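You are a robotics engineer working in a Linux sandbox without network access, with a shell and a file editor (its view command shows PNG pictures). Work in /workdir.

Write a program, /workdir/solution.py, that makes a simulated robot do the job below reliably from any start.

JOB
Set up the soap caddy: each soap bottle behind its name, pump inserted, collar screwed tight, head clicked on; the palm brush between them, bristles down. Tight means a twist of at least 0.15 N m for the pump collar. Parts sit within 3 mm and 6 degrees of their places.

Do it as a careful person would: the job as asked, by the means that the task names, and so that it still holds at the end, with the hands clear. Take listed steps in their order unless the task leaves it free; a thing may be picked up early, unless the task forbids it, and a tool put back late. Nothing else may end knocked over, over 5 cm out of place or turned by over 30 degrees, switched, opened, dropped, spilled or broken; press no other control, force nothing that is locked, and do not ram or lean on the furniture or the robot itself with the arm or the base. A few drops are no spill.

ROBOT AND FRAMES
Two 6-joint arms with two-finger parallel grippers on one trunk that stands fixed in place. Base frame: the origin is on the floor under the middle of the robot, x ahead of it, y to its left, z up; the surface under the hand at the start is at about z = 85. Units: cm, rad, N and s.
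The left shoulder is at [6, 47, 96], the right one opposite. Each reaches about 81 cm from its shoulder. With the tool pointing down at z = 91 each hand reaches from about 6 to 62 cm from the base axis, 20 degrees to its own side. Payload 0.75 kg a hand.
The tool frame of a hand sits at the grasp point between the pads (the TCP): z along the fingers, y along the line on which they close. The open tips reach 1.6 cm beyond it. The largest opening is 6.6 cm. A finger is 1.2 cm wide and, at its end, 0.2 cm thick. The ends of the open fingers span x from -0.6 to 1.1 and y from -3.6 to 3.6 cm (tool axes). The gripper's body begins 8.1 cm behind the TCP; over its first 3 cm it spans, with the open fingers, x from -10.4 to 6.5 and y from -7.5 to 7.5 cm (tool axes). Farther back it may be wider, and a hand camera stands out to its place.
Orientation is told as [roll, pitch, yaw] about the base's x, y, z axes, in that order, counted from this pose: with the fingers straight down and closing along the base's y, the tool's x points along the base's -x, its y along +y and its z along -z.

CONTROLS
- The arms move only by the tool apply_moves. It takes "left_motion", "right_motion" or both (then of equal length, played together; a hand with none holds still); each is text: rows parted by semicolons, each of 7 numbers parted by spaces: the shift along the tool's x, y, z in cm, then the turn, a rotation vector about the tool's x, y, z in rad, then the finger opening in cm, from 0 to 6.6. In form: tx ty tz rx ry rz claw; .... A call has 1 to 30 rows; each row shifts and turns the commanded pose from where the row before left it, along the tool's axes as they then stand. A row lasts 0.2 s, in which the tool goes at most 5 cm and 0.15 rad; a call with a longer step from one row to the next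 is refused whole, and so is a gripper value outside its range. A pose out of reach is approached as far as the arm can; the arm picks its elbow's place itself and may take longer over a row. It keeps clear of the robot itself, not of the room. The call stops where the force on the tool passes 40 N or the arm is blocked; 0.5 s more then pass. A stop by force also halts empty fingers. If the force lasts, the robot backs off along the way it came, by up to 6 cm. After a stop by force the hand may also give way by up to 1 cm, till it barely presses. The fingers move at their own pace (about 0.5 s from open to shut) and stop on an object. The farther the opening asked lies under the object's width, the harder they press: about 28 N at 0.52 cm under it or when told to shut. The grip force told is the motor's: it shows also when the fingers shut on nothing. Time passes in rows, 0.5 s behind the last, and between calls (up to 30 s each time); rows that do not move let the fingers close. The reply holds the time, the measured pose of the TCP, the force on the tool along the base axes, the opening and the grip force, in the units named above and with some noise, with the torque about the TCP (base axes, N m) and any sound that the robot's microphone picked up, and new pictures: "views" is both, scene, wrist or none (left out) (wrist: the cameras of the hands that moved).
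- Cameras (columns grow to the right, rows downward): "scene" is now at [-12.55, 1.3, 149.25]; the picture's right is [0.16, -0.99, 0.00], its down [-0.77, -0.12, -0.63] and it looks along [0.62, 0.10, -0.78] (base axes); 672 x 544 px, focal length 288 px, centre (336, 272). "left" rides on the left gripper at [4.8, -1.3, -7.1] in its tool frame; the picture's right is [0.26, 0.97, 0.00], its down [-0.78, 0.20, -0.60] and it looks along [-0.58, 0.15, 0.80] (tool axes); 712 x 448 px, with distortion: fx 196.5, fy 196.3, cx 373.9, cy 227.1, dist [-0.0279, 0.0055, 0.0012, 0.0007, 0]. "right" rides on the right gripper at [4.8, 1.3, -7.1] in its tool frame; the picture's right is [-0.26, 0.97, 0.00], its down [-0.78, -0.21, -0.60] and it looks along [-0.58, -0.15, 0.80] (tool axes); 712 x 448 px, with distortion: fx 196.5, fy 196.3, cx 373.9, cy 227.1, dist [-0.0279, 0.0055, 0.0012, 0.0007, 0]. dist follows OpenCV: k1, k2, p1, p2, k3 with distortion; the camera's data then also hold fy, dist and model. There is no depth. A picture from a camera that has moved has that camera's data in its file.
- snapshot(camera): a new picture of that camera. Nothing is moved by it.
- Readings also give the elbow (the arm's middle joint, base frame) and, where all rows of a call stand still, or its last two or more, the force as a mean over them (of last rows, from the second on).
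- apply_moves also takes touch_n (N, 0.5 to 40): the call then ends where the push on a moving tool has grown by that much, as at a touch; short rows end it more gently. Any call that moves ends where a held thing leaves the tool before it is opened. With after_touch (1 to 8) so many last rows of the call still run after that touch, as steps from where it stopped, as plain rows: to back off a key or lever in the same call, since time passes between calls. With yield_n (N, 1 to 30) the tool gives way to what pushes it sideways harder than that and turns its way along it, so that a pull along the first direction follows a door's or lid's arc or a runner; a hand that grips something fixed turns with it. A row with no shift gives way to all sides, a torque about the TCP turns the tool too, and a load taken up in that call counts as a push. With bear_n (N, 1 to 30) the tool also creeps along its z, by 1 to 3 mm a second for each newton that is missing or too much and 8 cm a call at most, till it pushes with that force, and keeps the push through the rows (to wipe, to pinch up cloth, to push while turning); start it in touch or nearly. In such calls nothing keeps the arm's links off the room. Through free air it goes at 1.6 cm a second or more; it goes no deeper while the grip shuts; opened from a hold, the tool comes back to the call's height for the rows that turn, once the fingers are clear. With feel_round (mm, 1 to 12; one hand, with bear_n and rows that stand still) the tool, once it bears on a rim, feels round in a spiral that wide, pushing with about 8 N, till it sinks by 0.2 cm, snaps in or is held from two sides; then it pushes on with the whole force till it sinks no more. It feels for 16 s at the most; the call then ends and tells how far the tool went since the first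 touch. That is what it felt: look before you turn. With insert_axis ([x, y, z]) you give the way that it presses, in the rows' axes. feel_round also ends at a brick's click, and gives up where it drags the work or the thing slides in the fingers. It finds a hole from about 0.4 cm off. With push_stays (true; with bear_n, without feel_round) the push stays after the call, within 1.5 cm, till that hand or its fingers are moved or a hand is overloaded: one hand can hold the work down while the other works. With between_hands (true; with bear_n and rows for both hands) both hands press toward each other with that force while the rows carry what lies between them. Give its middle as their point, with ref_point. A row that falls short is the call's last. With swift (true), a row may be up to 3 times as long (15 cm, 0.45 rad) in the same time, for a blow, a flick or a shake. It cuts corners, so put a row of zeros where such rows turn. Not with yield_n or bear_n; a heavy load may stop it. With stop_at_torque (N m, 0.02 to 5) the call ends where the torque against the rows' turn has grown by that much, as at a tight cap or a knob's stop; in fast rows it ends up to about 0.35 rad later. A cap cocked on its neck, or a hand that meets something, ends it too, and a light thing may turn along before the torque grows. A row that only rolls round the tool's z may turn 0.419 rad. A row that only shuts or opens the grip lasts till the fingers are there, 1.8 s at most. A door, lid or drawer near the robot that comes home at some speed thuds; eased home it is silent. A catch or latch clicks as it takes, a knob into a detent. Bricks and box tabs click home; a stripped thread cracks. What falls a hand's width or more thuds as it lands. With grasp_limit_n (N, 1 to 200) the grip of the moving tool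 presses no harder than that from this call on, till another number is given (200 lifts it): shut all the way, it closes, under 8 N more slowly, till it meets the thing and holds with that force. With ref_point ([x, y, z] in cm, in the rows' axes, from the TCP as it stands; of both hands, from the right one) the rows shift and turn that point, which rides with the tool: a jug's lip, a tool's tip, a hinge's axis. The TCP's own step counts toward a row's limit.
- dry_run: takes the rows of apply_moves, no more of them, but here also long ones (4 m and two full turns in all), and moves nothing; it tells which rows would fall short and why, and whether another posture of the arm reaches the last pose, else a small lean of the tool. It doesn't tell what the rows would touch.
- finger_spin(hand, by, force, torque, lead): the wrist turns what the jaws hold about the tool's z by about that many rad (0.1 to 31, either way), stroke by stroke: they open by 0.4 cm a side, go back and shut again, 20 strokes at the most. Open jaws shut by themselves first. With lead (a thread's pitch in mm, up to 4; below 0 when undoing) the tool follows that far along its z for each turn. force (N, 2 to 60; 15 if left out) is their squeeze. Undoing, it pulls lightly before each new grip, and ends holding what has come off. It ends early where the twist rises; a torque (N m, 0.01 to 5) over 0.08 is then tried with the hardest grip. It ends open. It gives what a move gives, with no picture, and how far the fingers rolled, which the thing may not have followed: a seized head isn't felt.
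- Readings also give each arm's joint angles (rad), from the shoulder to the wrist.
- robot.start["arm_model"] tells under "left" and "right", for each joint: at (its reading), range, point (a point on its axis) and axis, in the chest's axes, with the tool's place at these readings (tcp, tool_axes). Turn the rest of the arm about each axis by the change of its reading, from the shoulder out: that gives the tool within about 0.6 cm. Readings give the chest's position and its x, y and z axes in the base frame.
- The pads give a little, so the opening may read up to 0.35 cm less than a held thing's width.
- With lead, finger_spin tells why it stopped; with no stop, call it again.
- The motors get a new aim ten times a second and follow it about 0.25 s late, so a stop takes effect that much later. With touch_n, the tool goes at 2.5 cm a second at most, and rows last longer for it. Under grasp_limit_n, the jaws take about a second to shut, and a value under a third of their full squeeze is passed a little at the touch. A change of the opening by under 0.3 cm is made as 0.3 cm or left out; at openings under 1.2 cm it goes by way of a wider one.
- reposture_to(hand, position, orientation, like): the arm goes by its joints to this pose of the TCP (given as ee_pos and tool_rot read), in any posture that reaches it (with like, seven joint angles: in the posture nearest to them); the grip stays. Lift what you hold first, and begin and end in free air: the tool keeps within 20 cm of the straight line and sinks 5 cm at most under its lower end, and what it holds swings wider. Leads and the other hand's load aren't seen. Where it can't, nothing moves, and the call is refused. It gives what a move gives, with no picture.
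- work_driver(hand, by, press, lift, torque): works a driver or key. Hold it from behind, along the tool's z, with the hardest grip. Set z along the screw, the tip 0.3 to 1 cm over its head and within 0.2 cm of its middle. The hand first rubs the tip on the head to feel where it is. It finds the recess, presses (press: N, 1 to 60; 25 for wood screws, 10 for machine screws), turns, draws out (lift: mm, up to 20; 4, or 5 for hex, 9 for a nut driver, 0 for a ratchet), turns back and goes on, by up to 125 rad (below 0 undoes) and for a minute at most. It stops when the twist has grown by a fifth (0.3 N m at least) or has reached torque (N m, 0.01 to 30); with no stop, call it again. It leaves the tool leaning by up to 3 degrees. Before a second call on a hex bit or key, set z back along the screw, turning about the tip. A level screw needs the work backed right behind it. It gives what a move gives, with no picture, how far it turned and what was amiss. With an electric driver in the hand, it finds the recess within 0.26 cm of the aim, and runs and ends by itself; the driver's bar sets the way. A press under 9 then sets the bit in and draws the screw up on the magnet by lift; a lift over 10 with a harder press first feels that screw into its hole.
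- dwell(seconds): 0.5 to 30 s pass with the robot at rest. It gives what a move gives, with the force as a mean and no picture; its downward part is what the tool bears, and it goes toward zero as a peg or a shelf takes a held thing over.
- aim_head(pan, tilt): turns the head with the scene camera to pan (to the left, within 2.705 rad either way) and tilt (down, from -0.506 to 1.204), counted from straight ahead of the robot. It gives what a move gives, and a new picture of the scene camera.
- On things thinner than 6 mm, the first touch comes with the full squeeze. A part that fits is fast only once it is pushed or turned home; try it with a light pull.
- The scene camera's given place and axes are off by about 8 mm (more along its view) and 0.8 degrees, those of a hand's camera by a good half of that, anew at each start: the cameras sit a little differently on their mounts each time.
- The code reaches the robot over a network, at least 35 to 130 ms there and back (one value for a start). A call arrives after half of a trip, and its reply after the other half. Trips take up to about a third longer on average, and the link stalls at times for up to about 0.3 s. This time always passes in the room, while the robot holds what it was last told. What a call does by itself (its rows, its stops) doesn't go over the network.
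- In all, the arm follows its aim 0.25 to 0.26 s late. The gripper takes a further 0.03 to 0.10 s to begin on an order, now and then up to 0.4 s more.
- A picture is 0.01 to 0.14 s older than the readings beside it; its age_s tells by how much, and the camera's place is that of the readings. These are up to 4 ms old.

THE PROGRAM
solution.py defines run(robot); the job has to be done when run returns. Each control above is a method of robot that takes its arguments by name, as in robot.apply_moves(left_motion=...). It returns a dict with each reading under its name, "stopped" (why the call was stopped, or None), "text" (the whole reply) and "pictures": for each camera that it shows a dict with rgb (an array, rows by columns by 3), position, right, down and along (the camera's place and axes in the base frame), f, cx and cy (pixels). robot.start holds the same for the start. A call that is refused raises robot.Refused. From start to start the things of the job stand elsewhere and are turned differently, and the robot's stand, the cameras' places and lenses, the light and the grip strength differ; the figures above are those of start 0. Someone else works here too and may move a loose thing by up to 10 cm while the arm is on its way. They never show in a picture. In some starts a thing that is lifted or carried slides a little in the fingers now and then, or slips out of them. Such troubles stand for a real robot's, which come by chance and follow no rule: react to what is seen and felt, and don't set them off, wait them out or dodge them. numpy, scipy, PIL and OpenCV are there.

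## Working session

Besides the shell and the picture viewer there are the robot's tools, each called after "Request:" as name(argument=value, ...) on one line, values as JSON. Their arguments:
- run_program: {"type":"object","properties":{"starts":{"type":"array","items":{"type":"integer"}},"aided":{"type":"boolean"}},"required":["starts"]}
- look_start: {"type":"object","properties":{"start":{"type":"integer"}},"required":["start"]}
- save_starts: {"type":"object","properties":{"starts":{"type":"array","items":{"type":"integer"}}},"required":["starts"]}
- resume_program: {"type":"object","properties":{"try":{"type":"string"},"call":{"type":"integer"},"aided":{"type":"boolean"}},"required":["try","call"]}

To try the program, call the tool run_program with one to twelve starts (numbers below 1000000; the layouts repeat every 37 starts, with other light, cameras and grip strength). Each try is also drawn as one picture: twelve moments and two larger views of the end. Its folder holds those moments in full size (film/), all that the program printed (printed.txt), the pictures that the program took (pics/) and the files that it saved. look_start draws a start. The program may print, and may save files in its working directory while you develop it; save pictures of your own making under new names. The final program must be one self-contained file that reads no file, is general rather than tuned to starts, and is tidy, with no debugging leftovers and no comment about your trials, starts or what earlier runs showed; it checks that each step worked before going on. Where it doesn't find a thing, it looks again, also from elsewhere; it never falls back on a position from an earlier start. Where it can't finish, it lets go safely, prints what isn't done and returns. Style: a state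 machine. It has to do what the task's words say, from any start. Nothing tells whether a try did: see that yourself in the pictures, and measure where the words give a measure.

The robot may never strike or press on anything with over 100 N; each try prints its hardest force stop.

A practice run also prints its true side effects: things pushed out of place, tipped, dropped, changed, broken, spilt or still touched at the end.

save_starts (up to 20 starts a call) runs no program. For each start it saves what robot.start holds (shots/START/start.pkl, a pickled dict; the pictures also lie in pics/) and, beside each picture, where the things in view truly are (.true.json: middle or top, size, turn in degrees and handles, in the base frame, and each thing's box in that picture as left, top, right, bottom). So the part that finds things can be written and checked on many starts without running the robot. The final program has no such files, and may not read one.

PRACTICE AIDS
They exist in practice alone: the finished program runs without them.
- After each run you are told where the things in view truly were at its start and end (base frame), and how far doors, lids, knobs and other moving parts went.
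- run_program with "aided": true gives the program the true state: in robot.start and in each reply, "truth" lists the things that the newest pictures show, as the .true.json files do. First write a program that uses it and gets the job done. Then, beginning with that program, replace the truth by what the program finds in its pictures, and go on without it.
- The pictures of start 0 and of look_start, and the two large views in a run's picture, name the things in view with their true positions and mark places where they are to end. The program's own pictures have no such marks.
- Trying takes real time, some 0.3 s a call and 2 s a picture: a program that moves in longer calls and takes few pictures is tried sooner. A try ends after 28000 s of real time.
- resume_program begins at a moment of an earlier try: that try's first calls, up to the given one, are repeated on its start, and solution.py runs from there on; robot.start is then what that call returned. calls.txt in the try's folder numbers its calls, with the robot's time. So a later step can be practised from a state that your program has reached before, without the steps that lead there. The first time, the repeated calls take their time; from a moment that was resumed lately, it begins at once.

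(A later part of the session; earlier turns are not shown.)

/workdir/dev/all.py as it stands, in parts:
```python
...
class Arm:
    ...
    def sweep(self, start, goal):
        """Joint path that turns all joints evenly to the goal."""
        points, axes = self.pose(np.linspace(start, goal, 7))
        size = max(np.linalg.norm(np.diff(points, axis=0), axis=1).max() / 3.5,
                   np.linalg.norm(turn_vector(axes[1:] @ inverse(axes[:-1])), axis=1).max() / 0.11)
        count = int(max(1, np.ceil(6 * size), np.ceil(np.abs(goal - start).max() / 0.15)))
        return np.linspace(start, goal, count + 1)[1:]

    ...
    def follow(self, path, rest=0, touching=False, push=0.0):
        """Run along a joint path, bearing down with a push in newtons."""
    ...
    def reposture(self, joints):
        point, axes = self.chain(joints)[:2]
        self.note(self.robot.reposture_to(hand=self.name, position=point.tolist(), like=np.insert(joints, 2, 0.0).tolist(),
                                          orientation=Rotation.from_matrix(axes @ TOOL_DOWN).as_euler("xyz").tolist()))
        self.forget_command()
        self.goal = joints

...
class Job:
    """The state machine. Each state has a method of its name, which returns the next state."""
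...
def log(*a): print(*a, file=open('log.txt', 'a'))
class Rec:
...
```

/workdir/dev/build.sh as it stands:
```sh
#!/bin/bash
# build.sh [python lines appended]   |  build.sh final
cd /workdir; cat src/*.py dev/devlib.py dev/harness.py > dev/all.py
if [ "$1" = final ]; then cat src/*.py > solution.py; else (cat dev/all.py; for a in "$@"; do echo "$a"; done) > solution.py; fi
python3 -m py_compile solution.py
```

View /workdir/dev/g.png

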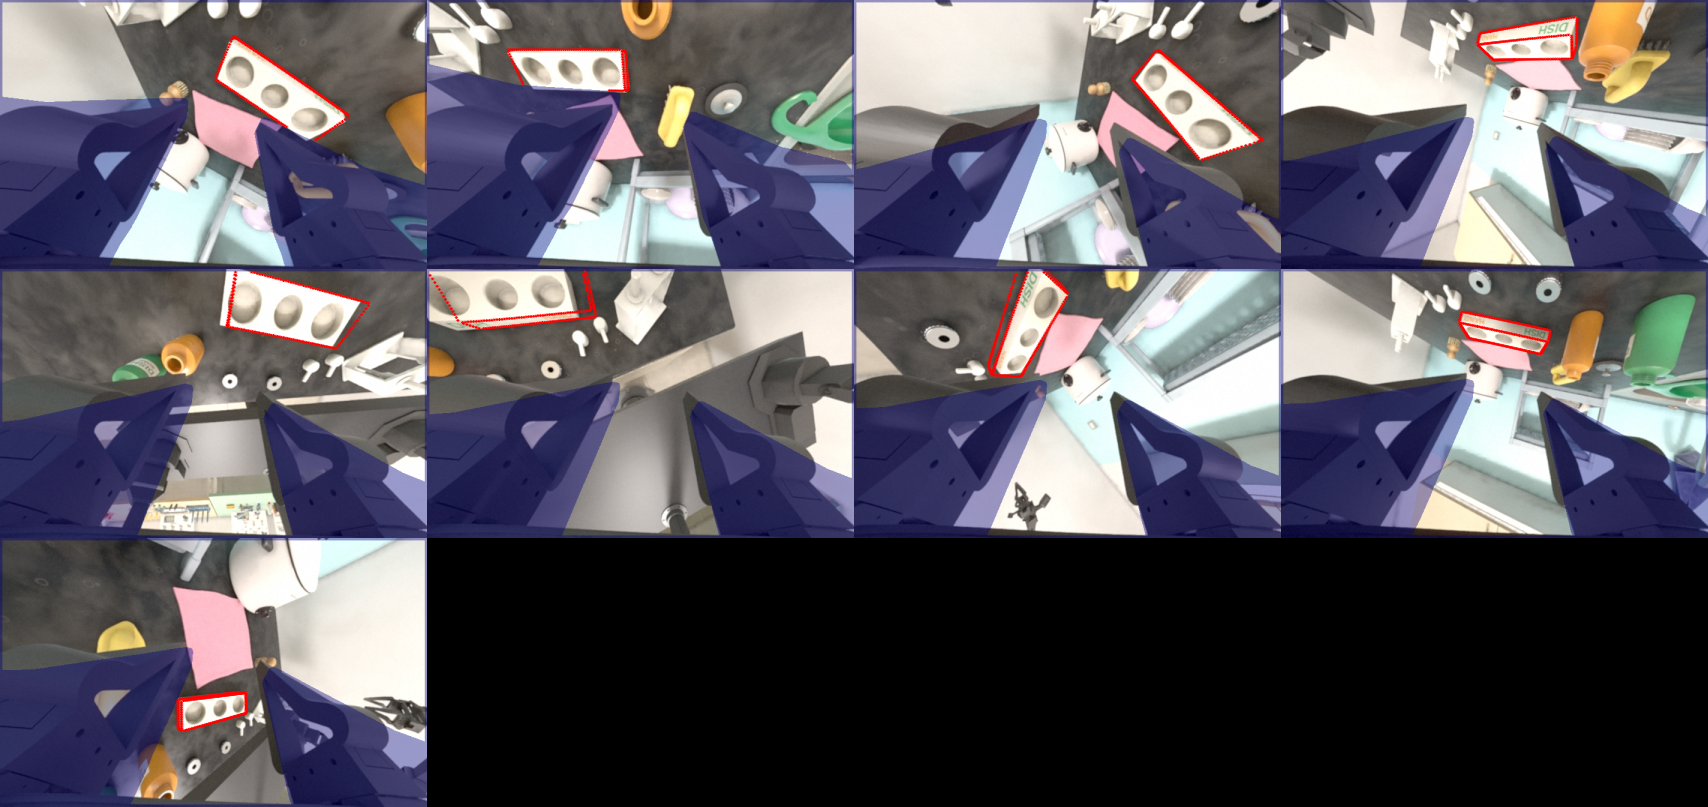

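```bash
cd /workdir && cat > dev/e9.py <<'EOF'
def run(robot):
    robot = Rec(robot); job = Job(robot); a = job.arms[1]
    for tw, n in ((0, 4), (.5, 4), (.5, 3), (1.0, 3), (-1.0, 4), (.6, 7), (.6, 5), (-.6, 5), (1.3, 5)):
        q = np.array([.5, -.1, 1.7, tw, .21, -tw])
        try:
            if a.joints[4] < 0.1: a.reposture(q)
            else: a.follow(a.sweep(a.joints, q))
        except Exception as e: log('pre', e)
        for end in (-.21, .21):
            q0 = q.copy(); q[4] = end
            try: a.follow(np.linspace(q0, q, n + 1)[1:]); log(tw, n, 'ok', a.joints - q)
            except Setback as e: log(tw, n, 'FAIL', a.joints, [l[60:] for l in robot.last['text'].split('\n') if 'out of' in l]); break
EOF
bash dev/build.sh "$(cat dev/e9.py)"
```

```text
(no output)
```

Request:
run_program(starts=[1], aided=true)

```text
start 1: the program ran to its end; ended at 48 s after 27 calls; force stops 0; side effects: none; picture: runs/023_start1/film.png
truly, at the start (base frame, cm): soap caddy middle [43.2, 7.5, 86.5], turned -87.0 degrees; dish soap bottle middle [32.6, 29.3, 90.8], turned -65.0 degrees; pump insert middle [43.7, -14.6, 91.9], turned -74.0 degrees; hand soap bottle middle [42.7, 28.0, 90.8], turned 165.0 degrees; pump insert middle [45.2, -20.0, 91.9], turned -74.0 degrees; palm brush middle [31.7, -11.2, 88.7], turned -87.0 degrees; pump collar middle [34.9, 12.5, 85.9], turned 97.0 degrees; pump head middle [31.8, 7.5, 86.1], turned -93.0 degrees; pump collar middle [32.7, 17.9, 85.9], turned -94.0 degrees; pump head middle [31.8, 1.6, 86.1], turned -60.0 degrees; pump stand middle [44.4, -17.3, 89.7], turned -74.0 degrees; scrubbing brush middle [60.7, 28.1, 89.2], turned -20.0 degrees
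truly, at the end (base frame, cm): soap caddy middle [43.2, 7.5, 86.5], turned -87.0 degrees; dish soap bottle middle [32.6, 29.3, 90.8], turned -65.0 degrees; pump insert middle [43.7, -14.6, 91.9], turned -74.0 degrees; hand soap bottle middle [42.7, 28.0, 90.8], turned 165.0 degrees; pump insert middle [45.2, -20.0, 91.9], turned -74.0 degrees; palm brush middle [31.7, -11.2, 88.7], turned -87.0 degrees; pump collar middle [34.9, 12.5, 85.9], turned 97.0 degrees; pump head middle [31.8, 7.5, 86.1], turned -93.0 degrees; pump collar middle [32.7, 17.9, 85.9], turned -94.0 degrees; pump head middle [31.8, 1.6, 86.1], turned -60.0 degrees; pump stand middle [44.4, -17.3, 89.7], turned -74.0 degrees; rice cooker lid middle [86.3, -16.0, 106.5], turned -90.0 degrees; rice cooker heat dial middle [73.3, -16.0, 90.2], turned to 210.0 degrees (shut 210.0, open 0.0); scrubbing brush middle [60.7, 28.1, 89.2], turned -20.0 degrees
truly, parts that move: rice cooker heat dial turns from 210 (shut) to 0 (open) degrees: 210 at the start, 210 to 210 on the way, 210 at the end
```

```bash
cd /workdir && cat runs/023_start1/log.txt
```

```text
0 4 ok [ 0.001  0.006  0.002 -0.019 -0.005  0.024]
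0 4 ok [-0.003 -0.001 -0.001  0.017 -0.002 -0.016]
0.5 4 ok [ 0.002  0.006 -0.002  0.013  0.011 -0.01 ]
0.5 4 ok [ 0.    -0.005  0.004  0.013 -0.022 -0.017]
0.5 3 ok [ 0.001 -0.008 -0.003  0.018  0.006 -0.018]
0.5 3 ok [-0.003  0.001  0.005  0.043 -0.015 -0.046]
1.0 3 ok [-0.002  0.007 -0.006 -0.016  0.006  0.024]
1.0 3 ok [ 0.006 -0.001 -0.005  0.012 -0.013 -0.019]
-1.0 4 ok [ 0.006 -0.005  0.001  0.012  0.011 -0.019]
-1.0 4 ok [-0.006  0.004 -0.001 -0.016 -0.016  0.019]
0.6 7 ok [ 0.001  0.004 -0.001 -0.015 -0.001  0.019]
0.6 7 ok [ 0.002 -0.008  0.01  -0.015 -0.006  0.014]
0.6 5 ok [-0.003 -0.008  0.003  0.007 -0.001  0.005]
0.6 5 ok [ 0.004  0.004  0.001  0.007 -0.008 -0.018]
-0.6 5 ok [ 0.001  0.004  0.003  0.052  0.008 -0.057]
-0.6 5 ok [-0.005 -0.006  0.001  0.014 -0.006 -0.012]
1.3 5 ok [ 0.001 -0.006  0.002  0.019  0.001 -0.011]
1.3 5 ok [-0.004  0.006 -0.006 -0.043  0.005  0.036]
```

```bash
cd /workdir && wc -l src/*.py dev/*.py && cat src/a_geometry.py src/b_arm.py
```

```text
   163 src/a_geometry.py
   242 src/b_arm.py
   302 src/c_things.py
   110 src/d_calib.py
   292 src/e_plan.py
   156 src/f_scene.py
   575 src/g_job.py
  2016 dev/all.py
    22 dev/cam.py
    88 dev/devlib.py
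    17 dev/e1.py
    28 dev/e2.py
    14 dev/e3.py
    30 dev/e4.py
    18 dev/e5.py
    15 dev/e6.py
    17 dev/e7.py
    18 dev/e8.py
    12 dev/e9.py
    22 dev/grid.py
    88 dev/harness.py
    27 dev/kin.py
    19 dev/lay.py
    30 dev/lib0.py
    14 dev/mont.py
    35 dev/off.py
   831 dev/oldall.py
    10 dev/reach.py
    18 dev/t1.py
    21 dev/t10.py
    20 dev/t11.py
    12 dev/t12.py
    23 dev/t13.py
    16 dev/t14.py
    26 dev/t15.py
    13 dev/t16.py
    45 dev/t17.py
    15 dev/t18.py
    25 dev/t19.py
    20 dev/t2.py
    22 dev/t20.py
    23 dev/t21.py
    32 dev/t22.py
    15 dev/t23.py
    35 dev/t3.py
    38 dev/t4.py
    25 dev/t5.py
    46 dev/t6.py
     9 dev/t7.py
    49 dev/t8.py
    13 dev/t9.py
     9 dev/tab.py
     6 dev/u1.py
     6 dev/u2.py
    11 dev/u3.py
     9 dev/u4.py
     6 dev/u5.py
     8 dev/u6.py
    46 dev/vis.py
  5873 total
from enum import Enum, auto
from itertools import product
from typing import NamedTuple

import cv2
import numpy as np
from scipy.spatial import cKDTree
from scipy.spatial.transform import Rotation

UP = np.array([0.0, 0.0, 1.0])
TOOL_DOWN = np.diag([-1.0, 1.0, -1.0])
COUNTER = 85.0


# ---------------------------------------------------------------- geometry

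def turn(vector):
    """Rotation matrix of a rotation vector."""
    return cv2.Rodrigues(np.array(vector, float))[0]


def turn_vector(matrix):
    return Rotation.from_matrix(matrix).as_rotvec()


def about(axis, angles):
    """Rotation matrices about one of the frame's axes."""
    matrices, a, b = np.zeros(np.shape(angles) + (3, 3)), (axis + 1) % 3, (axis + 2) % 3
    matrices[..., axis, axis] = 1
    matrices[..., a, a] = matrices[..., b, b] = np.cos(angles)
    matrices[..., b, a], matrices[..., a, b] = np.sin(angles), -np.sin(angles)
    return matrices


def about_y(angles):
    return about(1, angles)


def about_z(angles):
    return about(2, angles)


def inverse(rotations):
    return np.swapaxes(rotations, -1, -2)


def leaning(heading, lean, roll=0.0):
    """Tool axes with the fingers leaning from straight down toward a heading."""
    return about_z(heading) @ about_y(-lean) @ TOOL_DOWN @ about_z(roll)


def unit(vector):
    return vector / (np.linalg.norm(vector, axis=-1, keepdims=True) + 1e-12)


def wrap(angle):
    return (angle + np.pi) % (2 * np.pi) - np.pi


def norm(vector):
    return float(np.linalg.norm(vector))


def ramp(value, zero, one):
    return np.clip((value - zero) / (one - zero), 0, 1)


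def cross(a, b):
    a, b = np.asarray(a), np.asarray(b)
    return a[..., [1, 2, 0]] * b[..., [2, 0, 1]] - a[..., [2, 0, 1]] * b[..., [1, 2, 0]]


def sample(image, pixels):
    """Bilinear image values at an array of pixel positions."""
    flat = pixels.reshape(-1, 2).astype(np.float32)
    count = len(flat)
    grid = np.resize(flat, (count // 1024 + 1, 1024, 2))
    values = cv2.remap(image, grid[..., 0], grid[..., 1], cv2.INTER_LINEAR,
                       borderMode=cv2.BORDER_REPLICATE)
    return values.reshape((-1,) + image.shape[2:])[:count].reshape(pixels.shape[:-1] + image.shape[2:])


class View:
    """One picture with its lens and the best known pose of its camera."""

    def __init__(self, picture):
        self.rgb = picture["rgb"]
        self.position = np.array(picture["position"], float)
        axes = np.array([picture["right"], picture["down"], picture["along"]], float).T
        self.axes = Rotation.from_matrix(axes).as_matrix()
        self.focal = np.array([picture["f"], picture.get("fy", picture["f"])], float)
        self.centre = np.array([picture["cx"], picture["cy"]], float) - 0.5
        self.distortion = np.array(picture.get("dist", np.zeros(5)), float)
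        self.colour = cv2.GaussianBlur(self.rgb.astype(np.float32), (0, 0), 0.7)
        self.free = np.zeros(self.rgb.shape[:2], np.float32)
        self.free[4:-4, 4:-4] = 1.0
        self.arm = self.joints = None
        self.channels = {}

    def tint(self, colour):
        """The picture mixed into the one channel in which a colour stands out."""
        return self.kept(colour.mix, lambda: self.colour @ np.float32(colour.mix))

    def likeness(self, colour):
        """How much each pixel looks like a colour, from 0 to 1."""
        def work_out():
            red, green, blue = np.moveaxis(np.log(self.colour + 4), -1, 0)
            like = ramp(self.colour.max(-1), *colour.bright)
            for ratio, (least, most) in ((red - green, colour.red), (blue - green, colour.blue)):
                like *= ramp(np.maximum(least - ratio, ratio - most), 0.1, 0.0)
            return like
        return self.kept(colour, work_out)

    def kept(self, key, work_out):
        if key not in self.channels:
            self.channels[key] = work_out()
        return self.channels[key]

    def local(self, points):
        return (np.asarray(points, float) - self.position) @ self.axes

    def pixels(self, local):
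        depth = np.maximum(local[..., 2], 0.3)
        x, y = np.clip(local[..., 0] / depth, -3, 3), np.clip(local[..., 1] / depth, -3, 3)
        k1, k2, p1, p2, k3 = self.distortion
        r2 = x * x + y * y
        gain = 1 + r2 * (k1 + r2 * (k2 + r2 * k3))
        u = x * gain + 2 * p1 * x * y + p2 * (r2 + 2 * x * x)
        v = y * gain + p1 * (r2 + 2 * y * y) + 2 * p2 * x * y
        return np.stack([u, v], -1) * self.focal + self.centre

    def project(self, points):
        return self.pixels(self.local(points))

    def rays(self, pixels):
        lens = np.array([[self.focal[0], 0, self.centre[0]], [0, self.focal[1], self.centre[1]], [0, 0, 1]])
        flat = cv2.undistortPointsIter(np.asarray(pixels, float).reshape(-1, 1, 2), lens,
                                       self.distortion, None, None, (3, 30, 1e-5)).reshape(-1, 2)
        return np.c_[flat, np.ones(len(flat))] @ self.axes.T

    def on_level(self, pixels, height):
        """Where the pixels' rays meet the level plane at this height."""
        rays = self.rays(pixels)
        return self.position + rays * ((height - self.position[2]) / np.minimum(rays[:, 2], -1e-6))[:, None]

    def sees(self, points):
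        return (sample(self.free, self.project(points)) > 0.99) & (self.local(points)[..., 2] > 1)

    def cover(self, points, margin):
        """Mask of the pixels that the points' hull covers, with a margin in pixels."""
        local, mask = self.local(points), np.zeros(self.free.shape, np.uint8)
        if (local[:, 2] > 0.3).any():
            hull = cv2.convexHull(np.int32(self.pixels(local[local[:, 2] > 0.3]).round()))
            cv2.polylines(cv2.fillConvexPoly(mask, hull, 1), [hull], True, 1, 2 * margin + 1)
        return mask > 0

    def outline(self, points, tangents, outward):
        """Pixels of points on an outline, and its outward normals in the picture."""
        pixels = self.project(points)
        along = self.project(points + 0.02 * tangents) - pixels
        normals = unit(np.c_[along[:, 1], -along[:, 0]])
        side = ((self.project(points + 0.02 * outward) - pixels) * normals).sum(1)
        return pixels, normals * np.where(side < 0, -1.0, 1.0)[:, None]


# ---------------------------------------------------------------- arms

MOVING_JOINTS = [0, 1, 3, 4, 5, 6]
JOINT_PLAY = np.radians([0.32, 0.72, 0.40, 0.14, 0.14, 0.16])
JOINT_STIFFNESS = np.array([50.0, 265.0, 250.0, 40.0, 60.0, 15.0])
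OPEN = 6.6
# Cross sections of a finger: z, least and most x, and its inner and outer face beyond half the opening.
FINGER = np.array([[1.6, -0.35, 0.9, 0.0, 0.3], [-1.5, -1.3, 1.7, 0.2, 1.5], [-4.0, -2.1, 2.3, 0.4, 2.6],
                   [-5.2, -2.5, 3.0, 0.5, 2.9], [-6.0, -2.4, 2.7, 0.55, 2.9], [-8.1, -2.4, 2.5, 0.55, 2.9]])


class Setback(Exception):
    """A step did not go as planned."""


def finger_corners(section, gap, side):
    z, least, most, inner, outer = section
    return np.array([[x, side * (gap / 2 + y), z] for x in (least, most) for y in (inner, outer)])


class Arm:
    """Kinematics and motion of one arm. Poses are true poses; joints are as the motors read them."""

    def __init__(self, robot, name):
        self.robot, self.name = robot, name
        model = robot.start["arm_model"][name]
        shoulder, elbow, wrist = np.array(model["point"])[[1, 3, 5]]
        self.shoulder = shoulder + robot.start["chest position"]
        self.side, self.sense = np.sign(shoulder[1]), np.sign(model["axis"][0][2])
        self.upper, self.fore, self.hand = norm(elbow - shoulder), norm(wrist - elbow), norm(model["tcp"] - wrist)
        self.bend = np.arctan2(cross(UP, elbow - shoulder) @ model["axis"][1], (elbow - shoulder)[2]) - model["at"][1]
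        self.limits = np.array(model["range"])[MOVING_JOINTS]
        point, axes = self.chain(np.array(model["at"])[MOVING_JOINTS])[:2]
        camera = View(robot.start["pictures"][name])
        self.given_mount = (camera.position - point) @ axes, axes.T @ camera.axes
        # Joint offsets, shift of the arm's foot, shift and turn of the camera on its mount.
        self.errors = np.zeros(15)
        self.opening, self.partner, self.heard = OPEN, None, ""
        self.read(robot.start)
        self.forget_command()
        self.view_in(robot.start)

    # Kinematics, for one set of joint angles or for arrays of them

    def chain(self, joints):
        """The TCP's pose and the joints' pivots and axes for exact joint angles."""
        waist, shoulder, elbow, twist, pitch, roll = np.moveaxis(joints, -1, 0)
        base = about_z(self.sense * waist)
        forearm = base @ about_y(shoulder + elbow) @ about_z(self.sense * twist)
        tool = forearm @ about_y(pitch) @ about_z(self.sense * roll)
        elbow_at = self.shoulder + self.upper * (base @ about_y(shoulder + self.bend))[..., 2]
        wrist_at = elbow_at + self.fore * forearm[..., 2]
        pivots = np.broadcast_arrays(self.shoulder, self.shoulder, elbow_at, wrist_at, wrist_at, wrist_at)
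        hinges = (self.sense * base[..., 2], base[..., 1], base[..., 1],
                  self.sense * forearm[..., 2], forearm[..., 1], self.sense * tool[..., 2])
        return wrist_at + self.hand * tool[..., 2], tool, np.stack(pivots, -2), np.stack(hinges, -2)

    def true_chain(self, joints):
        point, axes, pivots, hinges = self.chain(joints + self.errors[:6])
        return point + self.errors[6:9], axes, pivots + self.errors[6:9], hinges

    def pose(self, joints=None):
        return self.true_chain(self.joints if joints is None else joints)[:2]

    def mount(self):
        return self.given_mount[0] + self.errors[9:12], turn(self.errors[12:15]) @ self.given_mount[1]

    def camera_pose(self, joints):
        (point, axes), (offset, rotation) = self.pose(joints), self.mount()
        return point + axes @ offset, axes @ rotation

    def reach(self, wrist):
        """The first three exact joint angles that take the wrist to a point, or as near as it gets."""
        x, y, z = np.moveaxis(wrist - self.shoulder, -1, 0)
        cosine = (x * x + y * y + z * z - self.upper ** 2 - self.fore ** 2) / (2 * self.upper * self.fore)
        fold = np.arccos(np.clip(cosine, -1, 1))
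        raised = np.arctan2(np.hypot(x, y), z) - np.arctan2(self.fore * np.sin(fold), self.upper + self.fore * np.cos(fold))
        return self.sense * np.arctan2(y, x), raised - self.bend, fold + self.bend

    def solve(self, points, axes, seed=np.zeros(6)):
        """Joint paths through rows of poses, with the wrist turning on smoothly from the seed."""
        waist, shoulder, elbow = self.reach(points - self.errors[6:9] - self.hand * axes[..., 2])
        wrist = inverse(about_z(self.sense * waist) @ about_y(shoulder + elbow)) @ axes

        def continued(angles, first, period):
            return np.unwrap(np.concatenate([np.full_like(angles[..., :1], first), angles], -1), period=period)[..., 1:]

        bearing = self.sense * np.arctan2(wrist[..., 1, 2], wrist[..., 0, 2])
        twist = continued(bearing, seed[3], np.pi)
        pitch = np.arccos(np.clip(wrist[..., 2, 2], -1, 1)) * np.cos(twist - bearing)
        roll = self.sense * np.arctan2(wrist[..., 2, 1], -wrist[..., 2, 0]) + twist - bearing
        return np.stack([waist, shoulder, elbow, twist, pitch, continued(roll, seed[5], 2 * np.pi)], -1) - self.errors[:6]

    def postures(self, points, axes, seed=np.zeros(6)):
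        """Joints for poses that do not follow one another."""
        return self.solve(points[..., None, :], axes[..., None, :, :], seed)[..., 0, :]

    def strain(self, joints):
        """How awkward postures are: zero at ease, infinite where the arm cannot work."""
        room = np.minimum(joints - self.limits[:, 0], self.limits[:, 1] - joints).min(-1)
        elbow, pitch = joints[..., 2], np.abs(joints[..., 4] + self.errors[4] / 2) - abs(self.errors[4] / 2)
        awkward = ramp(room, 0.4, 0.1) + 3 * ramp(elbow, 1.0, 0.4) ** 2 + 2 * ramp(pitch, 0.5, 0.15) ** 2
        return np.where((room > 0.06) & (elbow > 0.36) & (pitch > 0.12), awkward, np.inf)

    def heading_to(self, point):
        return np.arctan2(point[..., 1] - self.shoulder[1], point[..., 0] - self.shoulder[0])

    def line(self, point, axes, seed=None, step=1.0):
        """Joint path along a straight line to a pose."""
        seed = self.joints if seed is None else seed
        at, at_axes = self.pose(seed)
        rotation = turn_vector(axes @ at_axes.T)
        count = int(max(1, np.ceil(norm(point - at) / step), np.ceil(norm(rotation) / 0.1)))
        shares = np.arange(1, count + 1)[:, None] / count
        path = self.solve(at + shares * (point - at), Rotation.from_rotvec(shares * rotation).as_matrix() @ at_axes, seed)
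        if norm(self.pose(path[-1])[0] - point) > 0.5 or np.abs(np.diff(np.vstack([seed, path]), axis=0)).max() > 0.7:
            raise Setback("the arm cannot follow a straight line here")
        return path

    def sweep(self, start, goal):
        """Joint path that turns all joints evenly to the goal."""
        points, axes = self.pose(np.linspace(start, goal, 7))
        size = max(np.linalg.norm(np.diff(points, axis=0), axis=1).max() / 3.5,
                   np.linalg.norm(turn_vector(axes[1:] @ inverse(axes[:-1])), axis=1).max() / 0.11)
        count = int(max(1, np.ceil(6 * size), np.ceil(np.abs(goal - start).max() / 0.15)))
        return np.linspace(start, goal, count + 1)[1:]

    # Readings

    def read(self, reply):
        self.reply, name = reply, self.name
        self.gap = reply[name + "_finger_gap"]
        self.force = np.array(reply.get(name + "_mean force", reply[name + "_wrist_force"]))
        self.torque = np.array(reply[name + "_ft_torque"])
        self.joints = np.array(reply[name + "_joint angles"])[MOVING_JOINTS]
        if self.joints[2] > 0.7:
            wrist = reply[name + "_ee_pos"] - self.hand * self.chain(self.joints)[1][:, 2]
            self.joints[:3] = (self.joints[:3] + self.reach(wrist)) / 2

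    def note(self, reply):
        """Take in the reply to a motion; it is a setback if that was cut short."""
        self.read(reply)
        self.partner.read(reply)
        self.heard += str(reply.get("heard", ""))
        if reply["stopped"] or "out of reach" in reply["text"]:
            self.forget_command()
            raise Setback(reply["stopped"] or f"the {self.name} hand fell short")
        return reply

    def call(self, rows, **options):
        return self.note(self.robot.apply_moves(**{self.name + "_motion": ";".join(rows)}, **options))

    def view_in(self, reply):
        """The hand camera's view in a reply, with the hand's own fingers struck from it."""
        view = View(reply["pictures"][self.name])
        view.arm, view.joints = self, self.joints
        view.position, view.axes = self.camera_pose(self.joints)
        point, axes = self.pose()
        for side, (near, far) in product((-1, 1), zip(FINGER, FINGER[1:])):
            corners = np.vstack([finger_corners(section, self.gap, side) for section in np.linspace(near, far, 6)])
            view.free[view.cover(point + corners @ axes.T, 4)] = 0
        self.lens = view
        return view

    def look(self):
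        return self.view_in(self.call([f"0 0 0 0 0 0 {self.opening:.2f}"], views="wrist"))

    # Motion. The command is the goal, plus the lag that the joints' friction takes up, plus a load.

    def send(self, rows):
        for first in range(0, len(rows), 30):
            self.call(rows[first:first + 30])

    def forget_command(self):
        self.goal, self.lag, self.load, self.run = self.joints, np.zeros(6), np.zeros(6), np.zeros(6)

    def rows(self, aims):
        """Rows that take the command through these joint angles."""
        points, axes = self.chain(np.array(aims))[:2]
        rows = []
        for shift, frame, rotation in zip(np.diff(points, axis=0), axes, turn_vector(inverse(axes[:-1]) @ axes[1:])):
            count = int(max(1, np.ceil(norm(shift) / 4.8), np.ceil(norm(rotation) / 0.145)))
            for k in range(count):
                values = *(shift @ frame @ turn(rotation * k / count) / count), *rotation / count, self.opening
                rows.append(" ".join(f"{value:.5f}" for value in values))
        return rows

    def anchor(self):
        """Count on from where the arm has got to, so that its sag is made up for."""
        slack = np.clip(self.goal + self.lag - self.joints, -JOINT_PLAY, JOINT_PLAY)
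        self.goal, self.lag = self.joints, np.where(np.abs(self.run) > 0.03, self.lag, slack)

    def follow(self, path, rest=0, touching=False, push=0.0):
        """Run along a joint path, bearing down with a push in newtons."""
        if not touching:
            self.anchor()
        aims = [self.goal + self.lag + self.load]
        for joints in path:
            step = np.where(np.abs(joints - self.goal) > 0.0008, joints - self.goal, 0.0)
            self.lag = np.where(step != 0, np.sign(step) * JOINT_PLAY, self.lag)
            self.goal, self.run = self.goal + step, np.where(step * self.run < 0, 0.0, self.run) + step
            point, _, pivots, hinges = self.true_chain(self.goal)
            self.load = -push * cross(hinges, point - pivots)[:, 2] / 100 / JOINT_STIFFNESS
            aims.append(self.goal + self.lag + self.load)
        self.send(self.rows(aims + aims[-1:] * rest))

    def reposture(self, joints):
        point, axes = self.chain(joints)[:2]
        self.note(self.robot.reposture_to(hand=self.name, position=point.tolist(), like=np.insert(joints, 2, 0.0).tolist(),
                                          orientation=Rotation.from_matrix(axes @ TOOL_DOWN).as_euler("xyz").tolist()))
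        self.forget_command()
        self.goal = joints

    def travel(self, path):
        """Run along a long joint path. Rows cannot lead through a straight wrist, so that part goes by joints."""
        bent = np.flatnonzero(np.r_[np.abs(path[:-1, 4]) > 0.2, True])
        for stretch in np.split(bent, np.flatnonzero(np.diff(bent) > 1) + 1):
            if stretch[0] > 0:
                self.reposture(path[stretch[0]])
            self.follow(path[stretch])
        if norm(self.pose()[0] - self.pose(path[-1])[0]) > 2.5:
            raise Setback(f"the {self.name} hand has not arrived")

    def relax(self):
        """Take the command back to where the arm is, so that it presses on nothing."""
        aims = np.linspace(self.goal + self.lag + self.load, self.joints, 3)
        self.forget_command()
        self.send(self.rows(aims))

    def settle(self, point, axes, level=0.1, height=0.2, tries=5):
        """Creep up on a pose till the readings agree with it."""
        for _ in range(tries):
            at, at_axes = self.pose()
            if norm((at - point)[:2]) < level and abs((at - point)[2]) < height and norm(turn_vector(axes @ at_axes.T)) < 0.02:
                break
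            self.follow(self.line(point, axes), rest=1)

    def grip(self, opening):
        self.opening = opening
        self.send([f"0 0 0 0 0 0 {opening:.2f}"] * 3)
```

```bash
cd /workdir && cat src/c_things.py
```

```text
# ---------------------------------------------------------------- things

class Colour(NamedTuple):
    """Log ratios of red and of blue to green, the brightness at which it starts, and a telling channel mix."""
    red: tuple
    blue: tuple
    bright: tuple
    mix: tuple = (0.25, 0.5, 0.25)


WHITE = Colour((-0.1, 0.16), (-0.24, 0.08), (85, 130))
CHROME = Colour((-0.25, 0.3), (-0.4, 0.2), (65, 115))
GREEN = Colour((-1.5, -0.35), (-0.75, -0.25), (30, 50), (-1.5, 1.5, 0.0))
ORANGE = Colour((0.36, 0.8), (-2.0, -0.68), (50, 80), (1.0, 0.0, -1.0))
WOOD = Colour((0.16, 0.36), (-0.58, -0.28), (55, 90), (1.0, 0.0, -1.0))


class Shape:
    """A body of revolution (heights and radii) with boxes on it (middle and half size), in its own axes."""

    def __init__(self, colour, profile=(), boxes=(), rings=(), two_way=False, bright_top=False):
        self.colour, self.rings, self.two_way, self.bright_top = colour, rings, two_way, bright_top
        self.boxes = np.array(boxes, float).reshape(-1, 2, 3)
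        self.profile = np.array([(profile[0][0], 0), *profile, (profile[-1][0], 0)] if profile else []).reshape(-1, 2)
        around = np.linspace(0, 2 * np.pi, 12, endpoint=False)
        self.pieces = [np.vstack([circle(z, r, around) for z, r in np.linspace(a, b, int(norm(b - a) / 1.5) + 2)])
                       for a, b in zip(self.profile, self.profile[1:]) if b[0] > a[0]]
        self.pieces += [box_points(middle, half, 1.5) for middle, half in self.boxes]
        self.skin = np.unique(np.vstack(self.pieces).round(3), axis=0)
        self.height = self.skin[:, 2].max()
        self.radius = np.linalg.norm(self.skin[:, :2], axis=1).max()

    def distance(self, points):
        """Signed distance of points from the surface."""
        nearest = np.full(len(points), np.inf)
        if len(self.profile):
            flat = np.c_[points[:, 2], np.hypot(points[:, 0], points[:, 1])]
            offsets, edges = flat[:, None] - self.profile[:-1], np.diff(self.profile, axis=0)
            share = np.clip((offsets * edges).sum(-1) / (edges ** 2).sum(-1), 0, 1)
            nearest = np.sqrt(((offsets - share[..., None] * edges) ** 2).sum(-1).min(1))
            nearest[flat[:, 1] < np.interp(flat[:, 0], *self.profile.T, left=-1, right=-1)] *= -1
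        for middle, half in self.boxes:
            beyond = np.abs(points - middle) - half
            nearest = np.minimum(nearest, np.linalg.norm(np.maximum(beyond, 0), axis=1) + np.minimum(beyond.max(1), 0))
        return nearest

    def outline(self, eye, step):
        """Points, tangents and outward directions of the edges that show from the eye."""
        if self.rings:
            return join([arc(z, r, np.arange(0, 2 * np.pi, step / r), (0, way)) for z, r, way in self.rings])
        parts = [box_outline(eye, middle, half, step, self.bright_top) for middle, half in self.boxes]
        if self.bright_top:
            return join(parts)
        points, tangents, outward = join(parts + list(revolved_outline(self.profile, eye, step)))
        beside, sight = points + 0.12 * outward, unit(eye - points)
        line = beside[:, None] + np.linspace(-1, 1, 41)[:, None] ** 3 * 11 * sight[:, None]
        bare = self.distance(line.reshape(-1, 3)).reshape(line.shape[:2]).min(1) > 0
        return points[bare], tangents[bare], outward[bare]


def join(outlines):
    return tuple(np.vstack(column) for column in zip(*outlines))


def circle(z, radius, angles):
    return np.c_[radius * np.cos(angles), radius * np.sin(angles), np.full(len(angles), z)]


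def arc(z, radius, angles, normal):
    return circle(z, radius, angles), circle(0, 1, angles + np.pi / 2), circle(*normal, angles)


def box_points(middle, half, step):
    """Points on the faces of a box."""
    grid = np.stack(np.meshgrid(*[np.linspace(-1, 1, int(2 * size / step) + 2) for size in half]), -1).reshape(-1, 3)
    return middle + grid[np.abs(grid).max(1) > 0.999] * half


def box_outline(eye, middle, half, step, whole_top):
    """The silhouette of a box, and if asked all edges of its top face."""
    eye, parts = eye - middle, []
    for a in range(3):
        b, c = (a + 1) % 3, (a + 2) % 3
        along = np.arange(-half[a] + step * 0.7, half[a] - step / 2, step)
        for sign_b, sign_c in ((-1, -1), (-1, 1), (1, -1), (1, 1)):
            corner = sign_b * np.eye(3)[b] + sign_c * np.eye(3)[c]
            on_top = whole_top and corner[2] > 0
            if on_top or (sign_b * eye[b] > half[b]) != (sign_c * eye[c] > half[c]):
                parts.append(np.broadcast_arrays(middle + corner * half + along[:, None] * np.eye(3)[a],
                                                 np.eye(3)[a], unit(corner - on_top * UP)))
    return join(parts)


def revolved_outline(profile, eye, step):
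    edges = np.diff(profile, axis=0)
    normals = unit(np.c_[-edges[:, 1], edges[:, 0]])
    away, toward = norm(eye[:2]), np.arctan2(eye[1], eye[0])
    for k, ((z, r), edge, (lift, flare)) in enumerate(zip(profile, edges, normals)):
        cosine = (r - lift * (eye[2] - z) / flare) / away if flare > 1e-3 else 2.0
        if abs(cosine) < 1:
            shares = np.arange(step / 2, norm(edge), step)[:, None] / norm(edge)
            for angle in toward + np.array([[-1], [1]]) * np.arccos(cosine):
                along = circle(*edge, angle)
                yield (circle(z, r, angle) + shares * along, np.repeat(unit(along), len(shares), 0),
                       np.repeat(circle(lift, flare, angle), len(shares), 0))
        if k:
            angles = np.arange(0, 2 * np.pi, step / r)
            sight = eye - circle(z, r, angles)
            below, above = ((circle(*normal, angles) * sight).sum(1) > 0 for normal in normals[k - 1:k + 1])
            yield arc(z, r, angles[below != above], unit(normals[k - 1] + normals[k]))


BOTTLE_PROFILE = [(0.0, 2.5), (0.15, 2.6), (8.3, 2.6), (9.25, 2.45), (10.1, 1.3), (11.48, 1.3), (11.58, 1.2)]
SHAPES = {
    "caddy": Shape(WHITE, boxes=[[(0, 0, 1.55), (10.98, 3.49, 1.39)]], bright_top=True),
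    "stand": Shape(WHITE, boxes=[[(0, 0, 0.25), (5.5, 3.0, 0.25)], [(0, 0, 9.1), (5.4, 1.8, 0.3)],
                                 [(5.2, 0, 4.6), (0.2, 1.8, 4.2)], [(-5.2, 0, 4.6), (0.2, 1.8, 4.2)]]),
    "dish bottle": Shape(GREEN, BOTTLE_PROFILE),
    "hand bottle": Shape(ORANGE, BOTTLE_PROFILE),
    "brush": Shape(WOOD, [(0.0, 2.15), (3.0, 2.22), (4.1, 1.2), (4.6, 1.2), (5.9, 1.65), (6.7, 1.6), (7.35, 1.0)]),
    "collar": Shape(CHROME, [(0.0, 1.7), (1.8, 1.7)], rings=[(1.8, 1.68, 1), (1.8, 0.58, -1)]),
    "head": Shape(WHITE, [(0.0, 1.19), (2.0, 1.19), (2.19, 1.0)], [[(2.28, 0, 1.7), (1.3, 0.38, 0.32)]], two_way=True),
    "insert": Shape(WHITE, [(0.0, 0.31), (4.7, 0.31), (5.7, 0.75), (8.5, 0.75), (8.5, 1.25), (8.8, 1.25),
                            (8.8, 0.55), (12.0, 0.55), (12.1, 0.46)], two_way=True),
}


class Thing:
    """A thing's kind and pose (the middle of its foot, and its axes), and the things that it carries."""

    turned = 0.0       # how far it has been screwed on
    fast = False       # screwed tight or clicked on
    set_aside = False  # taken out of the caddy to be worked on
    doubted = False    # a close look did not bear it out

    def __init__(self, kind, foot, axes=np.eye(3)):
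        self.kind, self.shape = kind, SHAPES[kind]
        self.foot, self.axes = np.array(foot, float), axes
        self.carries = []

    def at(self, local):
        return self.foot + np.asarray(local, float) @ self.axes.T

    def local(self, points):
        return (points - self.foot) @ self.axes

    def on_axis(self, height):
        return self.at([0, 0, height])

    def middle(self):
        return self.on_axis(self.shape.height / 2)

    def tilt(self):
        return float(np.arccos(np.clip(self.axes[2, 2], -1, 1)))

    def family(self):
        return [self] + [thing for child in self.carries for thing in child.family()]

    def part(self, kind):
        return next((thing for thing in self.family() if thing.kind == kind), None)

    def place(self, foot, axes):
        """Give the thing a new pose; what it carries goes along."""
        for child in self.carries:
            child.place(foot + axes @ self.local(child.foot), axes @ self.axes.T @ child.axes)
        self.foot, self.axes = foot, axes

    def moved(self, shift=(0, 0, 0), rotation=np.eye(3), pivot=None):
        """A bare copy, shifted, and turned about a height on its axis."""
        centre = self.middle() if pivot is None else self.on_axis(pivot)
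        return Thing(self.kind, centre + shift + rotation @ (self.foot - centre), rotation @ self.axes)

    def cover(self, view):
        """Mask of the pixels that the thing takes up in a view."""
        return np.any([view.cover(self.at(piece), 2) for piece in self.shape.pieces], 0)

    def distance(self, points, within):
        """Signed distance of points from the thing, capped at a limit."""
        local, distances = self.local(points), np.zeros(points.shape[:-1]) + within
        near = ((np.hypot(local[..., 0], local[..., 1]) < self.shape.radius + within)
                & (np.abs(local[..., 2] - self.shape.height / 2) < self.shape.height / 2 + within))
        distances[near] = np.minimum(self.shape.distance(local[near]), distances[near])
        return distances

    def outline(self, view, others=(), step=None):
        """The edges that show in a view, less those that other things hide."""
        step = step or max(0.1, min(0.4, self.shape.radius / 8))
        points, tangents, outward = (part @ self.axes.T for part in self.shape.outline(self.local(view.position), step))
        points = points + self.foot
        sight = view.position - points
        depths = np.minimum(0.2 + np.linspace(0, 5, 56) ** 2, np.linalg.norm(sight, axis=1)[:, None])
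        line = (points + 0.1 * outward)[:, None] + depths[..., None] * unit(sight)[:, None]
        bare = np.ones(len(points), bool)
        for other in others:
            bare &= other.distance(line, 0.2).min(1) > 0.1
        return points[bare], tangents[bare], outward[bare]


# ---------------------------------------------------------------- fitting things to pictures

def find_edges(image, pixels, normals, reach, two_way):
    """Strongest fall (or change) of the image along each normal: the edge pixels and their contrast."""
    steps = np.arange(-reach - 1.5, reach + 1.51, 0.5)
    profile = sample(image, pixels[:, None] + steps[None, :, None] * normals[:, None])
    fall, steps = profile[:, :-4] - profile[:, 4:], steps[2:-2]
    if two_way:
        fall = np.sqrt(np.mean(fall ** 2, -1))
    peaks = fall[:, 1:-1] * (fall[:, 1:-1] >= np.maximum(fall[:, :-2], fall[:, 2:]))
    rows, best = np.arange(len(pixels)), np.argmax(peaks * np.exp(-0.5 * (steps[1:-1] / reach) ** 2), 1)
    before, peak, after = (fall[rows, best + k] for k in range(3))
    shift = steps[best + 1] + 0.25 * np.clip((before - after) / np.minimum(before - 2 * peak + after, -1e-6), -2, 2)
    return pixels + shift[:, None] * normals, peaks[rows, best]


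def match_edges(view, shape, outline, reach, contrast=10):
    """Match an outline to edges. Returns its points with their edge pixels and normals, and how many are in view."""
    spaced = np.unique((view.project(outline[0]) / 1.5).round() @ [10000, 1], return_index=True)[1]
    points, tangents, outward = (part[spaced[view.sees(outline[0][spaced])]] for part in outline)
    pixels, normals = view.outline(points, tangents, outward)
    image = view.colour if shape.two_way else view.tint(shape.colour)
    edges, strength = find_edges(image, pixels, normals, reach, shape.two_way)
    good = (strength > contrast) & (sample(view.free, edges) > 0.99)
    return (points[good], edges[good], normals[good]), len(points)


def misfit_of(view, points, edges, normals):
    """How many pixels each point lies outside its edge, and the gradient of that in space."""
    pixels = view.project(points)
    gradient = [((view.project(points + 0.01 * axis) - pixels) * normals).sum(1) * 100 for axis in np.eye(3)]
    return ((pixels - edges) * normals).sum(1), np.stack(gradient, 1)


def robust_weights(misfit, scale):
    return 1.0 / (1.0 + (misfit / scale) ** 2)


def slope_of(image, blur):
    """The gradient of a blurred image, scaled so that it gives the height of a step."""
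    soft = cv2.GaussianBlur(image, (0, 0), blur)
    return np.dstack([cv2.Sobel(soft, -1, 1, 0), cv2.Sobel(soft, -1, 0, 1)]) * np.float32(0.31 * np.hypot(blur, 0.9))


def uncovered(view, things):
    """The usable part of a picture, less what these things take up."""
    free = view.free.copy()
    for thing in things:
        free[thing.cover(view)] = 0
    return free


def search(view, free, trials, extent):
    """Shift trial poses of a thing over a level range. Returns scored poses, best first, that don't overlap."""
    shape, distance = trials[0].shape, norm(trials[0].middle() - view.position)
    pixel = distance / view.focal[0]
    step = max(min(0.4, max(extent) / 15), shape.radius / 12 * min(1, max(extent) / 4), 1.3 * pixel)
    shifts = np.array(list(product(*(step * np.arange(-(size // step), size // step + 1) for size in extent), [0])))
    like = view.likeness(shape.colour)
    slope, body = slope_of(like, max(0.7, 0.5 * step / pixel)) * free[..., None], like * free
    found = []
    for trial in trials:
        points, _, outward = trial.outline(view)
        core = (points - 0.3 * outward)[::max(1, len(points) // 14)]
        fill = sample(body, view.project(core + shifts[:, None])).mean(1)
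        hopeful, fill = shifts[fill > 0.2], fill[fill > 0.2]
        tiles = np.round(hopeful / (distance / 6)) @ [1000, 1, 0]
        for tile in np.unique(tiles):
            group = hopeful[tiles == tile]
            outline = trial.moved(group.mean(0)).outline(view, step=max(2.5 * pixel, shape.radius / 10))
            pixels = view.project(outline[0] + (group - group.mean(0))[:, None])
            falls = -(sample(slope, pixels) * view.outline(*outline)[1]).sum(-1)
            scores = 0.8 * np.clip(falls, -0.5, 0.9).mean(1) + 0.2 * fill[tiles == tile]
            found += [(scores[k], trial, group[k]) for k in np.argsort(-scores)[:25]]
    best = []
    for score, trial, shift in sorted(found, key=lambda entry: -entry[0])[:1500]:
        if len(best) < 6 and all(norm(trial.middle() + shift - other.middle()) > 3.0 for _, other in best):
            best.append((float(score), trial.moved(shift)))
    return best


def fit(thing, views, others, spread, frame=np.eye(3), pivot=None, reaches=(6, 4, 3, 2, 2)):
    """Settle a copy of a thing on the edges in the views. Returns the share of its outline that fits, and the copy.

    spread: how far it may shift along, and turn about, the frame's axes; it turns about the height pivot."""
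    spread = np.r_[spread, 0.3] + 1e-5
    change, share = np.zeros(7), 0.0
    for reach in reaches:
        normal, pull, seen, met = np.diag(spread ** -2.0), change / spread ** 2, 0, 0
        centre = thing.middle() if pivot is None else thing.on_axis(pivot)
        for view in views:
            matches, count = match_edges(view, thing.shape, thing.outline(view, others), reach)
            points, (misfit, gradient) = matches[0], misfit_of(view, *matches)
            misfit = misfit + change[6]
            jacobian = np.c_[gradient @ frame, cross(points - centre, gradient) @ frame, np.ones(len(points))]
            weighted = jacobian.T * robust_weights(misfit, reach / 3) * 0.5
            normal, pull = normal + weighted @ jacobian, pull + weighted @ misfit
            seen, met = seen + count, met + (np.abs(misfit) < 1.3).sum()
        step = -np.linalg.solve(normal, pull)
        thing = thing.moved(frame @ step[:3], turn(frame @ step[3:6]), pivot)
        change, share = change + step, met / max(seen, 25)
    return share, thing
```

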